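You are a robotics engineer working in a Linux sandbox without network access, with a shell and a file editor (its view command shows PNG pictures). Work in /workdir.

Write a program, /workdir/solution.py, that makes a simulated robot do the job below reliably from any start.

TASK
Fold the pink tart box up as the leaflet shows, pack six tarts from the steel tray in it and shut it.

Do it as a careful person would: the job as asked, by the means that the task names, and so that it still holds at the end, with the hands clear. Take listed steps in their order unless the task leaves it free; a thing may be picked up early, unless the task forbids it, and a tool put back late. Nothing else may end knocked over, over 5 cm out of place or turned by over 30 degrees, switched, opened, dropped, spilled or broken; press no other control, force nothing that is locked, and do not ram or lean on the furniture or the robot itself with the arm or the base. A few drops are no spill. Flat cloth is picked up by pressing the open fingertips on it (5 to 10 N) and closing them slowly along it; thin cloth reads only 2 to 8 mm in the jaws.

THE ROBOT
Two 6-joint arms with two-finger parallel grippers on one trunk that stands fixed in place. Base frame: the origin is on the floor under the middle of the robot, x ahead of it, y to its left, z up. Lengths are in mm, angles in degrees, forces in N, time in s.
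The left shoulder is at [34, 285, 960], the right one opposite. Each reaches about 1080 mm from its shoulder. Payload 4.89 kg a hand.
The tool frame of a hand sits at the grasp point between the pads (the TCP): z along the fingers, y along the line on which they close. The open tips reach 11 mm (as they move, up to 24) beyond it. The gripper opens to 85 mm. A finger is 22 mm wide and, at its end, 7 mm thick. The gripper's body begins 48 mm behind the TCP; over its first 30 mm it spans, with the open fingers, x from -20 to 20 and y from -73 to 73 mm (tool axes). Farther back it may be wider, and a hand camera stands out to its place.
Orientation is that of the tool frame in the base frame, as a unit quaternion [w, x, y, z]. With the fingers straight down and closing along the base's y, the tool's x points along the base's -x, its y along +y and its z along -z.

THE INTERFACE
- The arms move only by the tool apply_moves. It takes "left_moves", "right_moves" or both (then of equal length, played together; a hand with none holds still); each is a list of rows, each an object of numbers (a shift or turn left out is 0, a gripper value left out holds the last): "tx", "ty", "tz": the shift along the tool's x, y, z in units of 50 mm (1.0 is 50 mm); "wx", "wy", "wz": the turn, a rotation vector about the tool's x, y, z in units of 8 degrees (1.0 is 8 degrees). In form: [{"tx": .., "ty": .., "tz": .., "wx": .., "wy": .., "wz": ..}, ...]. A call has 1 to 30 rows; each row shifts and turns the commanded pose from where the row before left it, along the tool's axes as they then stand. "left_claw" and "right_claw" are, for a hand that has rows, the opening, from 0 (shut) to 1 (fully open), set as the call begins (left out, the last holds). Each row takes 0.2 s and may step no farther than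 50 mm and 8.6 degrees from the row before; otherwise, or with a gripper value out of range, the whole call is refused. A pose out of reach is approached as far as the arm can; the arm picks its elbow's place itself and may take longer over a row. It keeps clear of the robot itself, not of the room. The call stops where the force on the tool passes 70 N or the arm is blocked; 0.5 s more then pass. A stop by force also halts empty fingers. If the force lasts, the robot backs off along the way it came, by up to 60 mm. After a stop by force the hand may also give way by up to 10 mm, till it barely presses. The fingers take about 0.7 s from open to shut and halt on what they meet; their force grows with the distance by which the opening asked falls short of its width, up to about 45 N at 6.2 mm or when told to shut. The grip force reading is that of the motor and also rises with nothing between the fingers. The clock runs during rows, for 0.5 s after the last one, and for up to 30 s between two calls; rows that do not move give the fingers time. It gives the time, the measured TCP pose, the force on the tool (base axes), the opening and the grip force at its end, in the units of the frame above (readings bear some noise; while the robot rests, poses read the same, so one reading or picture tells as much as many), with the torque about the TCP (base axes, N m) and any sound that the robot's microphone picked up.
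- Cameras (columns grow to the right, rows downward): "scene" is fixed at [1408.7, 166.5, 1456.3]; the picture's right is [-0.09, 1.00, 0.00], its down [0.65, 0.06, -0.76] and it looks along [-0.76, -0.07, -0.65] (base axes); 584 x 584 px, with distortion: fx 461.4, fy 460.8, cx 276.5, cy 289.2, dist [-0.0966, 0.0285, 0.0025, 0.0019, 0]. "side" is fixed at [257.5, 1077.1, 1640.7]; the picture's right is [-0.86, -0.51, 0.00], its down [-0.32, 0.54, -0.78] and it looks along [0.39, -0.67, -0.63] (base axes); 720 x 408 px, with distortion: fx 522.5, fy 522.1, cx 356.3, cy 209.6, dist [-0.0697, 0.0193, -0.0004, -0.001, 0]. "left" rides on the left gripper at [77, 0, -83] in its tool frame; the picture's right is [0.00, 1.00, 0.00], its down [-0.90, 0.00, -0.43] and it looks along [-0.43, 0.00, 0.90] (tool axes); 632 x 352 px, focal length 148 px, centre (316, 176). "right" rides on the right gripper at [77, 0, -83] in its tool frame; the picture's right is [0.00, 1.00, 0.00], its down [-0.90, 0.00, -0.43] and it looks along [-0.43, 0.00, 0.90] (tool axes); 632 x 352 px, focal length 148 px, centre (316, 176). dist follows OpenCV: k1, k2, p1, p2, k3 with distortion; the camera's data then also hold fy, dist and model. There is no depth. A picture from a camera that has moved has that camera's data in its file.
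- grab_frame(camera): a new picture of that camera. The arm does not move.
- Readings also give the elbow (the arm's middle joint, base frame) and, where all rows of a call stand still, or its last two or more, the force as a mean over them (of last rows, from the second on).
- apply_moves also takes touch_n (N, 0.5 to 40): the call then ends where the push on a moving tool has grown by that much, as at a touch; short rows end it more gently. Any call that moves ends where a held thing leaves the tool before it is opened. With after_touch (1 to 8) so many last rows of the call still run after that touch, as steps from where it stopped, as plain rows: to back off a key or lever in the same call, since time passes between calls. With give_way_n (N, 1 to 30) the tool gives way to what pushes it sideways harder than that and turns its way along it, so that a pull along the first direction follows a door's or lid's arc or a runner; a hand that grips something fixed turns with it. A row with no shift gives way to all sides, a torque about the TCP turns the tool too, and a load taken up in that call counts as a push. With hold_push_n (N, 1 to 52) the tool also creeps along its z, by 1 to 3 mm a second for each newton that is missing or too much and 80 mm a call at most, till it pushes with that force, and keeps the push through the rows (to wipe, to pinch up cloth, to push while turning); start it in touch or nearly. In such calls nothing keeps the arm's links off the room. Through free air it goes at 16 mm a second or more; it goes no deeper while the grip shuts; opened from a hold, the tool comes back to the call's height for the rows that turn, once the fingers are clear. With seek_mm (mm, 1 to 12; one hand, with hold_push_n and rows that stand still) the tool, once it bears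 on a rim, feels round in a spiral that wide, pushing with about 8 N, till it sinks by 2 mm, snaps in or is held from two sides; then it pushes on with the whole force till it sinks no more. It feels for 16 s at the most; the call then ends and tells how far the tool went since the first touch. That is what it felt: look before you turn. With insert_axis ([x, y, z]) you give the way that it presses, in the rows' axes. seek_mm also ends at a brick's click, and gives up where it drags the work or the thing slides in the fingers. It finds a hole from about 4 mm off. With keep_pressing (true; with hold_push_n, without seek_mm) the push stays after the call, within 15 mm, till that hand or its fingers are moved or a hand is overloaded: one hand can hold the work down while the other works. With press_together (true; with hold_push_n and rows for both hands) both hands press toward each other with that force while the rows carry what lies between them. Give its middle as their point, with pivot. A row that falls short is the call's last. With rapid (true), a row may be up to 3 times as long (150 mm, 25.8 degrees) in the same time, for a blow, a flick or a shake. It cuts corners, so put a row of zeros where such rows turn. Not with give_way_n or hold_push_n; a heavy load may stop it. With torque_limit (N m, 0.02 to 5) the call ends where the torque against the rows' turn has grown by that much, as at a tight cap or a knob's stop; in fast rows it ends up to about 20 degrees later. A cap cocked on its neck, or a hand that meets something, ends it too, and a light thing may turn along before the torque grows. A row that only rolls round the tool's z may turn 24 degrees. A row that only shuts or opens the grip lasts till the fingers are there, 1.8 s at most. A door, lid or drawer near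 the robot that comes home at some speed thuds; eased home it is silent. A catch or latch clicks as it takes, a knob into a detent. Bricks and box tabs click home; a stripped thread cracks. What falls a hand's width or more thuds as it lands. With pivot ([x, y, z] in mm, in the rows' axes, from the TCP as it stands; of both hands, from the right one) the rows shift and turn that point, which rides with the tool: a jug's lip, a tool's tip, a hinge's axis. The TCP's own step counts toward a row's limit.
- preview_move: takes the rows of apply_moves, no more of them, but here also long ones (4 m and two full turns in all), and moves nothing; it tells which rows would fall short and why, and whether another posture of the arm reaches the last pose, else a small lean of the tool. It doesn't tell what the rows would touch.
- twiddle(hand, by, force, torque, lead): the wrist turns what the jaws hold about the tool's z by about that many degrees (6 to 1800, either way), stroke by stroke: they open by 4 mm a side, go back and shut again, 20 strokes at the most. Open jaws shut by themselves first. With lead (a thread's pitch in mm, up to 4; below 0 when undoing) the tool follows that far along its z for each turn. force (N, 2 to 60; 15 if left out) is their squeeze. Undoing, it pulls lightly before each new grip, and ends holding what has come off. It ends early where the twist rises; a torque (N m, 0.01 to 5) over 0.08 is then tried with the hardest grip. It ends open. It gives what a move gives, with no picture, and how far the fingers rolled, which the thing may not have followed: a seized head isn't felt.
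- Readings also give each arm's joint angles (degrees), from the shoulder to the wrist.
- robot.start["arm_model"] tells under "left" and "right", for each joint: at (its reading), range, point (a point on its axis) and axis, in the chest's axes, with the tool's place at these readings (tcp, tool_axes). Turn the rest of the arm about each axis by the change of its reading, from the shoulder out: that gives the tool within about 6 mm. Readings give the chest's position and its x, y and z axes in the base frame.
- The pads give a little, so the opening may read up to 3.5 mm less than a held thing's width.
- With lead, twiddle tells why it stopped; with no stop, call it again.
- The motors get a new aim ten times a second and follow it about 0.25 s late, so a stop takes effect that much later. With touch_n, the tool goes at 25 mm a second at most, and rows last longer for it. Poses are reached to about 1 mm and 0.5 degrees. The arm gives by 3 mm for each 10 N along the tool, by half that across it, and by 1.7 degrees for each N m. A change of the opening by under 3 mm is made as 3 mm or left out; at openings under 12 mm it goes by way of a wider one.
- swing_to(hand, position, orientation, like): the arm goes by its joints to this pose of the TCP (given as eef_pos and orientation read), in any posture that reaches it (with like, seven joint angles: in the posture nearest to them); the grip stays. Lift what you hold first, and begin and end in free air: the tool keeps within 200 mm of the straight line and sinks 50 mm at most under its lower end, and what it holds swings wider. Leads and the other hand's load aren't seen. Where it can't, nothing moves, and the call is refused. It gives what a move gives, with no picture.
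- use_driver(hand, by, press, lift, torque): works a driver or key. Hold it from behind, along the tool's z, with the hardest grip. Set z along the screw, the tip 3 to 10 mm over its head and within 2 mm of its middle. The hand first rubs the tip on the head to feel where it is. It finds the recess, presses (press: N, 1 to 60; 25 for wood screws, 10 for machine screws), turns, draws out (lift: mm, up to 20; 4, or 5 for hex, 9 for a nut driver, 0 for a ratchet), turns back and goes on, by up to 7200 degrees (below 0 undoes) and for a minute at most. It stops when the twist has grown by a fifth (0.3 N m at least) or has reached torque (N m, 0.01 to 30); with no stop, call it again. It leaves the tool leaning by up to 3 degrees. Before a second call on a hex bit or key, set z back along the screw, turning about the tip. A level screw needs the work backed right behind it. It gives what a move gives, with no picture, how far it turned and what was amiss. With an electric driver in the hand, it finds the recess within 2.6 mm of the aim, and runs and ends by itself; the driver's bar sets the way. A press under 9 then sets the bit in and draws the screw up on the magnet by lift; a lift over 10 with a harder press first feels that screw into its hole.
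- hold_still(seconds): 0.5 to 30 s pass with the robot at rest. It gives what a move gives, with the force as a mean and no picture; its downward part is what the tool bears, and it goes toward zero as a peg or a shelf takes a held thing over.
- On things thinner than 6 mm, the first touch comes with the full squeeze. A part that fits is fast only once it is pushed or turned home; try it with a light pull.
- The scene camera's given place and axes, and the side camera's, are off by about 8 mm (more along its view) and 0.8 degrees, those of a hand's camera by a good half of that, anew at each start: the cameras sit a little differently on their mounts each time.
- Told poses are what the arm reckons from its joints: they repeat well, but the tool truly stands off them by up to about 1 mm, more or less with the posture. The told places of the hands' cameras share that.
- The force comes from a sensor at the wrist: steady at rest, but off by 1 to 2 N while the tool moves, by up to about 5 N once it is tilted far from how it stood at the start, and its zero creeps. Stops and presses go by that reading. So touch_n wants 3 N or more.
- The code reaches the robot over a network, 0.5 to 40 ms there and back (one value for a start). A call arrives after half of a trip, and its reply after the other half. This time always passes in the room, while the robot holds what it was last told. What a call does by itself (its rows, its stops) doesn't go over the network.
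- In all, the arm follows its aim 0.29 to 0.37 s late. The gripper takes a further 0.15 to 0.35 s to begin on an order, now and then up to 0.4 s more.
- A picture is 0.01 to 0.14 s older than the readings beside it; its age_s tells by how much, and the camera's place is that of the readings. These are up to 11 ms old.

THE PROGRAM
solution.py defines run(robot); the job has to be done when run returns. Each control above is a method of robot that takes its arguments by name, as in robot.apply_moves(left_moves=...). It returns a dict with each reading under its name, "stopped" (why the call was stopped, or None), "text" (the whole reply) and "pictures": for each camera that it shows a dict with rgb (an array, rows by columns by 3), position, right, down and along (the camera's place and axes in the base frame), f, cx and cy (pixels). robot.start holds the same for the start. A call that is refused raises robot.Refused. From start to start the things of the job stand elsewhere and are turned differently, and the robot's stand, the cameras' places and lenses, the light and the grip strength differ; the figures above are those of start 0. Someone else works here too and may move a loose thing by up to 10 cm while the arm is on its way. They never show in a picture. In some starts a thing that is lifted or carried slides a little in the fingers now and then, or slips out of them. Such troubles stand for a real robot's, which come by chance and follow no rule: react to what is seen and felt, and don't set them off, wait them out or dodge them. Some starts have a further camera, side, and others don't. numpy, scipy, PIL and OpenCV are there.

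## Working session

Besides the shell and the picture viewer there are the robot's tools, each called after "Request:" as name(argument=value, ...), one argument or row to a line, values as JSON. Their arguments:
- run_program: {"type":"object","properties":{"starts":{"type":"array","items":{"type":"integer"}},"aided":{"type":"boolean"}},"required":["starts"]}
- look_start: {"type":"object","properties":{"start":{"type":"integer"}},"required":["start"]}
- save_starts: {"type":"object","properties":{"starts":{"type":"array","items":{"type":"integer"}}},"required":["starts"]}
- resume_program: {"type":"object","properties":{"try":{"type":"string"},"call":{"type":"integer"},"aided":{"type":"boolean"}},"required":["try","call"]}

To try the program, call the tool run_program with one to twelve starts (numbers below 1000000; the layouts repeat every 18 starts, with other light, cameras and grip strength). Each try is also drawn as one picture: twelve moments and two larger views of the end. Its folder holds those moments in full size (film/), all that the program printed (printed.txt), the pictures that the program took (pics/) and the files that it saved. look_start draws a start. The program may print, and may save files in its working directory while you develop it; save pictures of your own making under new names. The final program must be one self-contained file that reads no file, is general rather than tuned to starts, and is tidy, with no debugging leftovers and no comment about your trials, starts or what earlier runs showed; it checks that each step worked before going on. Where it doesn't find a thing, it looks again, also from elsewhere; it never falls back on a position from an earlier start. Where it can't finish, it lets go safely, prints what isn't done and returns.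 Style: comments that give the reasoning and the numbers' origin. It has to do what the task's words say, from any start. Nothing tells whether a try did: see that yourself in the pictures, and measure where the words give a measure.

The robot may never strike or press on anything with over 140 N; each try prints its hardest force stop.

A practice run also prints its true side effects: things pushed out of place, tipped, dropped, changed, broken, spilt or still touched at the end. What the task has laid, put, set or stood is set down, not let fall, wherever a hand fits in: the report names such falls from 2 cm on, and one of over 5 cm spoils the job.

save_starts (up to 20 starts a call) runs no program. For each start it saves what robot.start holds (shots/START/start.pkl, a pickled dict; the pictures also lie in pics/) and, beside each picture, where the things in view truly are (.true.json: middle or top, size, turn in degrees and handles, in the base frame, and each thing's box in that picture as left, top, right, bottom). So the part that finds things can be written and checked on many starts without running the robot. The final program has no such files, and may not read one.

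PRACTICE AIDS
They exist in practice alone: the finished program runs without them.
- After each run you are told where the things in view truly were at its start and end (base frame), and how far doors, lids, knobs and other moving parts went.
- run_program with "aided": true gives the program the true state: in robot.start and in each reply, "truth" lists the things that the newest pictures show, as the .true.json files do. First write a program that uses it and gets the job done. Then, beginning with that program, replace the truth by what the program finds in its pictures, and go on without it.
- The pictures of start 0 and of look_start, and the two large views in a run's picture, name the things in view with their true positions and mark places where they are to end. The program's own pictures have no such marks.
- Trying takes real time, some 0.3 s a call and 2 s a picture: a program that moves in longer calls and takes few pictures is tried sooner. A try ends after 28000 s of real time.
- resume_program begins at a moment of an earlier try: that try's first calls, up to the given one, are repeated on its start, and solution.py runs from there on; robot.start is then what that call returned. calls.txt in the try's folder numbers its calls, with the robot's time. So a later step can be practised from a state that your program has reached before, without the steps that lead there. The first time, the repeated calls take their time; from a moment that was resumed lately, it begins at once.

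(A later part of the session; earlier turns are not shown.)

Request:
run_program(
  starts=[3,6,7,8,10,14],
  aided=true,
)

```text
start 3: the program ran to its end; ended at 646 s after 356 calls; force stops 0; side effects: none; picture: runs/052_start3/film.png
truly, at the start (base frame, mm): pink tart box middle [785.0, 90.0, 741.0], turned 6.0 degrees; tart middle [715.0, -335.0, 754.0], turned -143.0 degrees; pink tart box inside top [785.0, 91.0, 742.0], turned 6.0 degrees; tart middle [779.0, -290.0, 754.0], turned 171.0 degrees; tart middle [797.0, -179.0, 754.0], turned 148.0 degrees; tart middle [668.0, -270.0, 754.0], turned -120.0 degrees; tart middle [733.0, -224.0, 754.0], turned -166.0 degrees; tart middle [843.0, -244.0, 754.0], turned 125.0 degrees; pink tart box left back ear middle [648.0, 177.0, 741.0], turned to 0.0 degrees (shut 90.0, open 0.0); pink tart box left side middle [658.0, 76.0, 741.0], turned to 0.0 degrees (shut 90.0, open 0.0); pink tart box back wall middle [774.0, 191.0, 741.0], turned to -0.0 degrees (shut 90.0, open 0.0); pink tart box left lid wing middle [647.0, 279.0, 741.0], turned to 0.0 degrees (shut 90.0, open 0.0); pink tart box left front ear middle [670.0, -25.0, 741.0], turned to -0.0 degrees (shut 90.0, open 0.0); pink tart box lid middle [764.0, 288.0, 741.0], turned to 0.0 degrees (shut 90.0, open 0.0); pink tart box front wall middle [796.0, -12.0, 741.0], turned to -0.0 degrees (shut 90.0, open 0.0); pink tart box wall top middle [799.0, -41.0, 741.0], turned to -0.0 degrees (shut 90.0, open 0.0)
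truly, at the end (base frame, mm): pink tart box middle [694.0, 59.0, 741.0], turned 0.0 degrees; pink tart box inside top [694.0, 61.0, 742.0], turned 0.0 degrees; tart middle [693.0, 91.0, 753.0], turned 147.0 degrees; tart middle [750.0, 36.0, 753.0], turned 171.0 degrees; tart middle [693.0, 38.0, 753.0], turned -167.0 degrees; tart middle [636.0, 89.0, 753.0], turned -148.0 degrees; tart middle [637.0, 37.0, 753.0], turned -121.0 degrees; pink tart box wall top middle [694.0, -14.0, 794.0], turned to 91.3 degrees (shut 90.0, open 0.0); pink tart box lid middle [694.0, 66.0, 794.0], turned to 92.0 degrees (shut 90.0, open 0.0); pink tart box lid flap middle [694.0, -6.0, 772.0], turned to 87.7 degrees (shut 90.0, open 0.0); pink tart box inner wall middle [694.0, -10.0, 768.0], turned to 87.9 degrees (shut 90.0, open 0.0); pink tart box front wall middle [694.0, -16.0, 768.0], turned to 89.5 degrees (shut 90.0, open 0.0); pink tart box left front ear middle [622.0, -14.0, 767.0], turned to 89.6 degrees (shut 90.0, open 0.0); pink tart box right front ear middle [766.0, -13.0, 767.0], turned to 89.6 degrees (shut 90.0, open 0.0); pink tart box left lid wing middle [598.0, 62.0, 774.0], turned to 93.7 degrees (shut 90.0, open 0.0); pink tart box right lid wing middle [790.0, 62.0, 774.0], turned to 94.0 degrees (shut 90.0, open 0.0)
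truly, parts that move: pink tart box left back ear turns from 90 (shut) to 0 (open) degrees: 0 at the start, -79.8 to 164.7 on the way, 89.5 at the end; pink tart box left side turns from 90 (shut) to 0 (open) degrees: 0 at the start, -0.5 to 163.8 on the way, 89.8 at the end; pink tart box back wall turns from 90 (shut) to 0 (open) degrees: -0 at the start, -0.3 to 90.5 on the way, 87.6 at the end; pink tart box left lid wing turns from 90 (shut) to 0 (open) degrees: 0 at the start, -2.1 to 172 on the way, 93.7 at the end; pink tart box left front ear turns from 90 (shut) to 0 (open) degrees: -0 at the start, -79.8 to 164.4 on the way, 89.6 at the end; pink tart box lid turns from 90 (shut) to 0 (open) degrees: 0 at the start, -0.2 to 92.1 on the way, 92 at the end; pink tart box front wall turns from 90 (shut) to 0 (open) degrees: -0 at the start, -0.1 to 90.3 on the way, 89.5 at the end; pink tart box wall top turns from 90 (shut) to 0 (open) degrees: -0 at the start, -0 to 132.1 on the way, 91.3 at the end
TROUBLE #291 the tart has slipped out of the fingers pack:1171 carry:1121
Trouble: the tart has slipped out of the fingers.
end clicks 2 bw=87 lid=92 flap=90 nw=98 fw=97

start 6: the program ran to its end; ended at 652 s after 353 calls; force stops 0; side effects: none; picture: runs/052_start6/film.png
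truly, at the start (base frame, mm): pink tart box middle [777.0, 85.0, 741.0], turned 22.0 degrees; tart middle [756.0, -310.0, 754.0], turned -52.0 degrees; pink tart box inside top [777.0, 86.0, 742.0], turned 22.0 degrees; tart middle [812.0, -212.0, 754.0], turned -29.0 degrees; tart middle [735.0, -233.0, 754.0], turned -75.0 degrees; tart middle [833.0, -289.0, 754.0], turned -6.0 degrees; tart middle [888.0, -191.0, 754.0], turned 17.0 degrees; tart middle [909.0, -269.0, 754.0], turned 40.0 degrees; pink tart box left back ear middle [622.0, 132.0, 741.0], turned to 0.0 degrees (shut 90.0, open 0.0); pink tart box left side middle [659.0, 38.0, 741.0], turned to 0.0 degrees (shut 90.0, open 0.0); pink tart box left lid wing middle [594.0, 230.0, 741.0], turned to 0.0 degrees (shut 90.0, open 0.0); pink tart box back wall middle [740.0, 179.0, 741.0], turned to -0.0 degrees (shut 90.0, open 0.0); pink tart box left front ear middle [696.0, -57.0, 741.0], turned to -0.0 degrees (shut 90.0, open 0.0); pink tart box lid middle [704.0, 270.0, 741.0], turned to 0.0 degrees (shut 90.0, open 0.0); pink tart box front wall middle [815.0, -10.0, 741.0], turned to -0.0 degrees (shut 90.0, open 0.0); steel tray middle [822.0, -251.0, 746.0], turned -75.0 degrees
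truly, at the end (base frame, mm): pink tart box middle [695.0, 56.0, 741.0], turned 0.0 degrees; tart middle [750.0, 87.0, 753.0], turned 16.0 degrees; pink tart box inside top [695.0, 58.0, 742.0], turned 0.0 degrees; tart middle [694.0, 87.0, 753.0], turned 40.0 degrees; tart middle [750.0, 34.0, 753.0], turned -6.0 degrees; tart middle [695.0, 33.0, 753.0], turned -30.0 degrees; tart middle [638.0, 87.0, 753.0], turned -52.0 degrees; tart middle [639.0, 33.0, 753.0], turned -76.0 degrees; pink tart box wall top middle [695.0, -17.0, 794.0], turned to 89.1 degrees (shut 90.0, open 0.0); pink tart box lid middle [695.0, 63.0, 794.0], turned to 92.0 degrees (shut 90.0, open 0.0); pink tart box lid flap middle [695.0, -9.0, 773.0], turned to 87.8 degrees (shut 90.0, open 0.0); pink tart box inner wall middle [695.0, -13.0, 768.0], turned to 90.1 degrees (shut 90.0, open 0.0); pink tart box front wall middle [695.0, -19.0, 768.0], turned to 89.5 degrees (shut 90.0, open 0.0); pink tart box left front ear middle [623.0, -17.0, 767.0], turned to 89.6 degrees (shut 90.0, open 0.0); pink tart box right front ear middle [766.0, -16.0, 767.0], turned to 89.6 degrees (shut 90.0, open 0.0); pink tart box left lid wing middle [599.0, 59.0, 774.0], turned to 93.8 degrees (shut 90.0, open 0.0)
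truly, parts that move: pink tart box left back ear turns from 90 (shut) to 0 (open) degrees: 0 at the start, -79.8 to 166.7 on the way, 89.5 at the end; pink tart box left side turns from 90 (shut) to 0 (open) degrees: 0 at the start, -1.8 to 163.8 on the way, 89.9 at the end; pink tart box left lid wing turns from 90 (shut) to 0 (open) degrees: 0 at the start, -1.1 to 172 on the way, 93.8 at the end; pink tart box back wall turns from 90 (shut) to 0 (open) degrees: -0 at the start, -0.1 to 90.5 on the way, 87.6 at the end; pink tart box left front ear turns from 90 (shut) to 0 (open) degrees: -0 at the start, -79.8 to 165.1 on the way, 89.6 at the end; pink tart box lid turns from 90 (shut) to 0 (open) degrees: 0 at the start, -0.2 to 92.1 on the way, 92 at the end; pink tart box front wall turns from 90 (shut) to 0 (open) degrees: -0 at the start, -0.1 to 90.2 on the way, 89.5 at the end; pink tart box inner wall turns from 90 (shut) to 0 (open) degrees: -0 at the start, -0 to 107.2 on the way, 90.1 at the end
TROUBLE #203 the tart is no longer there pack:1171 carry:1116
Trouble: the tart is no longer there.
end clicks 2 bw=87 lid=93 flap=90 nw=97 fw=99

start 7: the program ran to its end; ended at 634 s after 354 calls; force stops 0; side effects: none; picture: runs/052_start7/film.png
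truly, at the start (base frame, mm): pink tart box middle [774.0, 88.0, 741.0], turned 8.0 degrees; tart middle [767.0, -261.0, 754.0], turned -82.0 degrees; pink tart box inside top [774.0, 89.0, 742.0], turned 8.0 degrees; tart middle [844.0, -282.0, 754.0], turned -36.0 degrees; tart middle [941.0, -225.0, 754.0], turned -13.0 degrees; tart middle [864.0, -204.0, 754.0], turned -59.0 degrees; tart middle [788.0, -184.0, 754.0], turned -105.0 degrees; tart middle [920.0, -302.0, 754.0], turned 10.0 degrees; pink tart box left back ear middle [635.0, 172.0, 741.0], turned to -0.0 degrees (shut 90.0, open 0.0); pink tart box left lid wing middle [631.0, 274.0, 741.0], turned to 0.0 degrees (shut 90.0, open 0.0); pink tart box left side middle [648.0, 71.0, 741.0], turned to -0.0 degrees (shut 90.0, open 0.0); pink tart box back wall middle [761.0, 189.0, 741.0], turned to 0.0 degrees (shut 90.0, open 0.0); pink tart box lid middle [748.0, 286.0, 741.0], turned to -0.0 degrees (shut 90.0, open 0.0); pink tart box left front ear middle [661.0, -30.0, 741.0], turned to -0.0 degrees (shut 90.0, open 0.0); pink tart box lid flap middle [736.0, 378.0, 741.0], turned to 0.0 degrees (shut 90.0, open 0.0); pink tart box front wall middle [788.0, -13.0, 741.0], turned to -0.0 degrees (shut 90.0, open 0.0)
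truly, at the end (base frame, mm): pink tart box middle [695.0, 58.0, 741.0], turned 0.0 degrees; tart middle [750.0, 89.0, 753.0], turned -12.0 degrees; pink tart box inside top [695.0, 59.0, 742.0], turned 0.0 degrees; tart middle [694.0, 90.0, 753.0], turned 11.0 degrees; tart middle [751.0, 35.0, 753.0], turned -59.0 degrees; tart middle [695.0, 35.0, 753.0], turned -36.0 degrees; tart middle [639.0, 89.0, 753.0], turned -105.0 degrees; tart middle [639.0, 34.0, 753.0], turned -81.0 degrees; pink tart box wall top middle [695.0, -15.0, 794.0], turned to 89.2 degrees (shut 90.0, open 0.0); pink tart box lid middle [695.0, 64.0, 794.0], turned to 92.4 degrees (shut 90.0, open 0.0); pink tart box lid flap middle [695.0, -8.0, 772.0], turned to 87.4 degrees (shut 90.0, open 0.0); pink tart box inner wall middle [695.0, -12.0, 768.0], turned to 90.0 degrees (shut 90.0, open 0.0); pink tart box front wall middle [695.0, -18.0, 768.0], turned to 89.5 degrees (shut 90.0, open 0.0); pink tart box left front ear middle [623.0, -15.0, 767.0], turned to 89.6 degrees (shut 90.0, open 0.0); pink tart box right front ear middle [767.0, -15.0, 767.0], turned to 89.6 degrees (shut 90.0, open 0.0); pink tart box left lid wing middle [599.0, 61.0, 773.0], turned to 93.5 degrees (shut 90.0, open 0.0)
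truly, parts that move: pink tart box left back ear turns from 90 (shut) to 0 (open) degrees: -0 at the start, -79.8 to 165.8 on the way, 89.5 at the end; pink tart box left lid wing turns from 90 (shut) to 0 (open) degrees: 0 at the start, -1.9 to 172 on the way, 93.5 at the end; pink tart box left side turns from 90 (shut) to 0 (open) degrees: -0 at the start, -1.5 to 163.6 on the way, 90.1 at the end; pink tart box back wall turns from 90 (shut) to 0 (open) degrees: 0 at the start, -0.1 to 90.5 on the way, 87.7 at the end; pink tart box lid turns from 90 (shut) to 0 (open) degrees: -0 at the start, -0.2 to 92.4 on the way, 92.4 at the end; pink tart box left front ear turns from 90 (shut) to 0 (open) degrees: -0 at the start, -79.8 to 165.4 on the way, 89.6 at the end; pink tart box lid flap turns from 90 (shut) to 0 (open) degrees: 0 at the start, 0 to 133.7 on the way, 87.4 at the end; pink tart box front wall turns from 90 (shut) to 0 (open) degrees: -0 at the start, -0.1 to 90 on the way, 89.5 at the end
TROUBLE #310 the tart is no longer there pack:1171 carry:1116
Trouble: the tart is no longer there.
end clicks 2 bw=89 lid=92 flap=90 nw=97 fw=97

start 8: the program ran to its end; ended at 596 s after 328 calls; force stops 0; side effects: none; picture: runs/052_start8/film.png
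truly, at the start (base frame, mm): pink tart box middle [727.0, 31.0, 741.0], turned 17.0 degrees; tart middle [595.0, -290.0, 754.0], turned -85.0 degrees; pink tart box inside top [727.0, 32.0, 742.0], turned 17.0 degrees; tart middle [670.0, -316.0, 754.0], turned -39.0 degrees; tart middle [621.0, -215.0, 754.0], turned -108.0 degrees; tart middle [771.0, -265.0, 754.0], turned -16.0 degrees; tart middle [745.0, -341.0, 754.0], turned 7.0 degrees; tart middle [696.0, -240.0, 754.0], turned -62.0 degrees; pink tart box left back ear middle [576.0, 91.0, 741.0], turned to 0.0 degrees (shut 90.0, open 0.0); pink tart box left side middle [605.0, -6.0, 741.0], turned to 0.0 degrees (shut 90.0, open 0.0); steel tray middle [683.0, -278.0, 746.0], turned -108.0 degrees; pink tart box left lid wing middle [556.0, 191.0, 741.0], turned to 0.0 degrees (shut 90.0, open 0.0); pink tart box back wall middle [698.0, 128.0, 741.0], turned to -0.0 degrees (shut 90.0, open 0.0); pink tart box left front ear middle [634.0, -104.0, 741.0], turned to -0.0 degrees (shut 90.0, open 0.0); pink tart box lid middle [670.0, 222.0, 741.0], turned to 0.0 degrees (shut 90.0, open 0.0); pink tart box front wall middle [756.0, -67.0, 741.0], turned to -0.0 degrees (shut 90.0, open 0.0)
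truly, at the end (base frame, mm): pink tart box middle [645.0, 56.0, 741.0], turned -1.0 degrees; tart middle [703.0, 88.0, 753.0], turned -15.0 degrees; pink tart box inside top [645.0, 58.0, 742.0], turned -1.0 degrees; tart middle [646.0, 88.0, 753.0], turned 7.0 degrees; tart middle [701.0, 33.0, 753.0], turned -62.0 degrees; tart middle [647.0, 33.0, 753.0], turned -39.0 degrees; tart middle [589.0, 89.0, 753.0], turned -108.0 degrees; tart middle [588.0, 33.0, 753.0], turned -85.0 degrees; pink tart box wall top middle [644.0, -17.0, 794.0], turned to 87.5 degrees (shut 90.0, open 0.0); pink tart box lid middle [645.0, 62.0, 794.0], turned to 91.9 degrees (shut 90.0, open 0.0); pink tart box lid flap middle [645.0, -10.0, 773.0], turned to 87.8 degrees (shut 90.0, open 0.0); pink tart box inner wall middle [644.0, -14.0, 768.0], turned to 91.7 degrees (shut 90.0, open 0.0); pink tart box front wall middle [644.0, -20.0, 768.0], turned to 89.5 degrees (shut 90.0, open 0.0); pink tart box left front ear middle [573.0, -16.0, 767.0], turned to 89.6 degrees (shut 90.0, open 0.0); pink tart box right front ear middle [716.0, -17.0, 767.0], turned to 89.6 degrees (shut 90.0, open 0.0); pink tart box left lid wing middle [549.0, 60.0, 774.0], turned to 93.7 degrees (shut 90.0, open 0.0)
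truly, parts that move: pink tart box left back ear turns from 90 (shut) to 0 (open) degrees: 0 at the start, -79.8 to 166.4 on the way, 89.5 at the end; pink tart box left side turns from 90 (shut) to 0 (open) degrees: 0 at the start, -1.7 to 163.9 on the way, 90 at the end; pink tart box left lid wing turns from 90 (shut) to 0 (open) degrees: 0 at the start, -1 to 172 on the way, 93.7 at the end; pink tart box back wall turns from 90 (shut) to 0 (open) degrees: -0 at the start, -0.1 to 90.5 on the way, 87.6 at the end; pink tart box left front ear turns from 90 (shut) to 0 (open) degrees: -0 at the start, -79.8 to 165.7 on the way, 89.6 at the end; pink tart box lid turns from 90 (shut) to 0 (open) degrees: 0 at the start, -0.4 to 92.1 on the way, 91.9 at the end; pink tart box front wall turns from 90 (shut) to 0 (open) degrees: -0 at the start, -0.1 to 90 on the way, 89.5 at the end; pink tart box inner wall turns from 90 (shut) to 0 (open) degrees: -0 at the start, -0 to 107.3 on the way, 91.7 at the end
 see#93 q0.95 2s err[-0.4 -0.8 0.1] 0.3 ns=89/89? fs=91/89? nbe=54/88 fbe=90/88 nfe=90/87 ffe=90/88
end clicks 2 bw=86 lid=93 flap=90 nw=98 fw=97

start 10: the program ran to its end; ended at 612 s after 338 calls; force stops 0; side effects: none; picture: runs/052_start10/film.png
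truly, at the start (base frame, mm): pink tart box middle [770.0, 184.0, 741.0], turned 7.0 degrees; tart middle [870.0, -203.0, 754.0], turned 91.0 degrees; pink tart box inside top [770.0, 185.0, 742.0], turned 7.0 degrees; tart middle [797.0, -174.0, 754.0], turned 137.0 degrees; tart middle [693.0, -219.0, 754.0], turned 160.0 degrees; tart middle [840.0, -278.0, 754.0], turned 68.0 degrees; tart middle [767.0, -248.0, 754.0], turned 114.0 degrees; tart middle [723.0, -145.0, 754.0], turned -177.0 degrees; pink tart box left side middle [643.0, 167.0, 741.0], turned to 0.0 degrees (shut 90.0, open 0.0); pink tart box left front ear middle [657.0, 66.0, 741.0], turned to -0.0 degrees (shut 90.0, open 0.0); pink tart box left back ear middle [631.0, 268.0, 741.0], turned to 0.0 degrees (shut 90.0, open 0.0); pink tart box left lid wing middle [627.0, 370.0, 741.0], turned to 0.0 degrees (shut 90.0, open 0.0); steel tray middle [782.0, -211.0, 746.0], turned 68.0 degrees; pink tart box front wall middle [783.0, 82.0, 741.0], turned to -0.0 degrees (shut 90.0, open 0.0); pink tart box wall top middle [787.0, 53.0, 741.0], turned to -0.0 degrees (shut 90.0, open 0.0); pink tart box back wall middle [757.0, 285.0, 741.0], turned to -0.0 degrees (shut 90.0, open 0.0)
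truly, at the end (base frame, mm): pink tart box middle [695.0, 57.0, 741.0], turned 0.0 degrees; tart middle [750.0, 89.0, 753.0], turned 91.0 degrees; pink tart box inside top [695.0, 59.0, 742.0], turned 0.0 degrees; tart middle [692.0, 90.0, 753.0], turned 68.0 degrees; tart middle [750.0, 37.0, 753.0], turned 137.0 degrees; tart middle [693.0, 35.0, 753.0], turned 114.0 degrees; tart middle [636.0, 88.0, 753.0], turned -177.0 degrees; tart middle [635.0, 35.0, 753.0], turned 160.0 degrees; pink tart box wall top middle [695.0, -16.0, 794.0], turned to 90.7 degrees (shut 90.0, open 0.0); pink tart box lid middle [695.0, 64.0, 794.0], turned to 92.1 degrees (shut 90.0, open 0.0); pink tart box lid flap middle [695.0, -8.0, 772.0], turned to 87.6 degrees (shut 90.0, open 0.0); pink tart box inner wall middle [695.0, -12.0, 768.0], turned to 88.5 degrees (shut 90.0, open 0.0); pink tart box front wall middle [695.0, -19.0, 768.0], turned to 89.5 degrees (shut 90.0, open 0.0); pink tart box left front ear middle [623.0, -16.0, 767.0], turned to 89.6 degrees (shut 90.0, open 0.0); pink tart box right front ear middle [767.0, -15.0, 767.0], turned to 89.6 degrees (shut 90.0, open 0.0); pink tart box left lid wing middle [599.0, 60.0, 774.0], turned to 93.9 degrees (shut 90.0, open 0.0)
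truly, parts that move: pink tart box left side turns from 90 (shut) to 0 (open) degrees: 0 at the start, -1.6 to 163.9 on the way, 90.1 at the end; pink tart box left front ear turns from 90 (shut) to 0 (open) degrees: -0 at the start, -79.8 to 164.5 on the way, 89.6 at the end; pink tart box left back ear turns from 90 (shut) to 0 (open) degrees: 0 at the start, -79.8 to 165.9 on the way, 89.5 at the end; pink tart box left lid wing turns from 90 (shut) to 0 (open) degrees: 0 at the start, -0.5 to 172 on the way, 93.9 at the end; pink tart box front wall turns from 90 (shut) to 0 (open) degrees: -0 at the start, -0.1 to 90.1 on the way, 89.5 at the end; pink tart box wall top turns from 90 (shut) to 0 (open) degrees: -0 at the start, -0 to 133.6 on the way, 90.7 at the end; pink tart box back wall turns from 90 (shut) to 0 (open) degrees: -0 at the start, -0.1 to 90.5 on the way, 87.7 at the end; pink tart box inner wall turns from 90 (shut) to 0 (open) degrees: 0 at the start, 0 to 107.2 on the way, 88.5 at the end
TROUBLE #270 the tart is no longer there pack:1171 carry:1116
Trouble: the tart is no longer there.
end clicks 2 bw=87 lid=90 flap=90 nw=98 fw=97

start 14: the program ran to its end; ended at 616 s after 341 calls; force stops 0; side effects: none; picture: runs/052_start14/film.png
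truly, at the start (base frame, mm): pink tart box middle [812.0, 78.0, 741.0], turned -6.0 degrees; tart middle [945.0, -288.0, 754.0], turned -135.0 degrees; pink tart box inside top [813.0, 80.0, 742.0], turned -6.0 degrees; tart middle [866.0, -207.0, 754.0], turned -158.0 degrees; tart middle [946.0, -209.0, 754.0], turned 179.0 degrees; tart middle [944.0, -367.0, 754.0], turned -89.0 degrees; tart middle [864.0, -365.0, 754.0], turned -66.0 degrees; tart middle [865.0, -286.0, 754.0], turned -112.0 degrees; pink tart box left side middle [685.0, 91.0, 741.0], turned to 0.0 degrees (shut 90.0, open 0.0); pink tart box left front ear middle [676.0, -11.0, 741.0], turned to -0.0 degrees (shut 90.0, open 0.0); pink tart box left back ear middle [695.0, 192.0, 741.0], turned to 0.0 degrees (shut 90.0, open 0.0); pink tart box left lid wing middle [715.0, 292.0, 741.0], turned to 0.0 degrees (shut 90.0, open 0.0); pink tart box front wall middle [803.0, -23.0, 741.0], turned to -0.0 degrees (shut 90.0, open 0.0); pink tart box back wall middle [822.0, 180.0, 741.0], turned to -0.0 degrees (shut 90.0, open 0.0); pink tart box wall top middle [800.0, -52.0, 741.0], turned to -0.0 degrees (shut 90.0, open 0.0); pink tart box inner wall middle [797.0, -81.0, 741.0], turned to -0.0 degrees (shut 90.0, open 0.0)
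truly, at the end (base frame, mm): pink tart box middle [745.0, 56.0, 741.0], turned 1.0 degrees; tart middle [801.0, 88.0, 753.0], turned 179.0 degrees; pink tart box inside top [745.0, 58.0, 742.0], turned 1.0 degrees; tart middle [742.0, 88.0, 753.0], turned -135.0 degrees; tart middle [801.0, 33.0, 753.0], turned -89.0 degrees; tart middle [746.0, 34.0, 753.0], turned -159.0 degrees; tart middle [688.0, 86.0, 753.0], turned -112.0 degrees; tart middle [688.0, 32.0, 753.0], turned -65.0 degrees; pink tart box wall top middle [746.0, -17.0, 794.0], turned to 89.4 degrees (shut 90.0, open 0.0); pink tart box lid middle [745.0, 62.0, 794.0], turned to 92.1 degrees (shut 90.0, open 0.0); pink tart box lid flap middle [746.0, -10.0, 772.0], turned to 87.7 degrees (shut 90.0, open 0.0); pink tart box inner wall middle [746.0, -14.0, 768.0], turned to 89.9 degrees (shut 90.0, open 0.0); pink tart box front wall middle [746.0, -20.0, 768.0], turned to 89.5 degrees (shut 90.0, open 0.0); pink tart box left front ear middle [674.0, -17.0, 767.0], turned to 89.6 degrees (shut 90.0, open 0.0); pink tart box right front ear middle [817.0, -16.0, 767.0], turned to 89.6 degrees (shut 90.0, open 0.0); pink tart box left lid wing middle [649.0, 58.0, 774.0], turned to 93.6 degrees (shut 90.0, open 0.0)
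truly, parts that move: pink tart box left side turns from 90 (shut) to 0 (open) degrees: 0 at the start, -0.3 to 163.6 on the way, 90 at the end; pink tart box left front ear turns from 90 (shut) to 0 (open) degrees: -0 at the start, -79.8 to 165.7 on the way, 89.6 at the end; pink tart box left back ear turns from 90 (shut) to 0 (open) degrees: 0 at the start, -79.8 to 169.5 on the way, 89.5 at the end; pink tart box left lid wing turns from 90 (shut) to 0 (open) degrees: 0 at the start, -0.9 to 172 on the way, 93.6 at the end; pink tart box front wall turns from 90 (shut) to 0 (open) degrees: -0 at the start, -0.1 to 90.1 on the way, 89.5 at the end; pink tart box back wall turns from 90 (shut) to 0 (open) degrees: -0 at the start, -0.1 to 90.5 on the way, 87.7 at the end; pink tart box wall top turns from 90 (shut) to 0 (open) degrees: -0 at the start, -0 to 132 on the way, 89.4 at the end; pink tart box inner wall turns from 90 (shut) to 0 (open) degrees: -0 at the start, -0 to 107.3 on the way, 89.9 at the end
end clicks 2 bw=87 lid=93 flap=90 nw=96 fw=96
```

```bash
cd /workdir && ls && wc -l src/*.py && cat mk.py
```

```text
__pycache__
dev.py
dry.py
dry_patch.py
dv.py
e.py
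e_full1.py
ev.py
fn.sh
geo.py
kin.py
kv.py
lay.py
lib.py
lib_v1.py
mk.py
mk.sh
mo.py
mont.py
mv.py
pics
roc.py
rp.py
runs
shots
solution.py
src
src_v1
start0
steps.py
steps_v1.py
t1.py
t10.py
t11.py
t12.py
t13.py
t14.py
t2.py
t3.py
t4.py
t5.py
t6.py
t7.py
t8.py
t9.py
tl.sh
v
  156 src/a_geom.py
  250 src/b_vision.py
  153 src/c_arms.py
  685 src/d_job.py
 1244 total
#!/usr/bin/env python3
# mk.py [final] | [resume RUN STEP] [until STEP]
import sys,glob,pickle
a=sys.argv[1:]; src=''.join(open(f).read() for f in sorted(glob.glob('/workdir/src/*.py')))
if 'final' not in a:
    res=''; until=a[a.index('until')+1] if 'until' in a else ''
    if 'resume' in a:
        k=a.index('resume'); d=glob.glob(f'/workdir/runs/{a[k+1]}*')[0]; f=glob.glob(f'{d}/**/state_{a[k+2]}.pkl',recursive=True)[0]
        res=open(f,'rb').read(); import pickletools
        print('resume try',d.split('/')[-1],'call',[x[1] for x in pickletools.genops(res) if x[0].name.startswith('BININT')][0]); res=res.hex()
    src+=open('/workdir/dev.py').read()+f'\nRESUME={res!r}\nUNTIL={until!r}\nCHEAT={"cheat" in a}\nTRIES={1 if "once" in a else 2 if "twice" in a else 5}\n'
    if 'extra' in a: src+=open('/workdir/e.py').read()
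compile(src,'solution.py','exec'); open('/workdir/solution.py','w').write(src)
```

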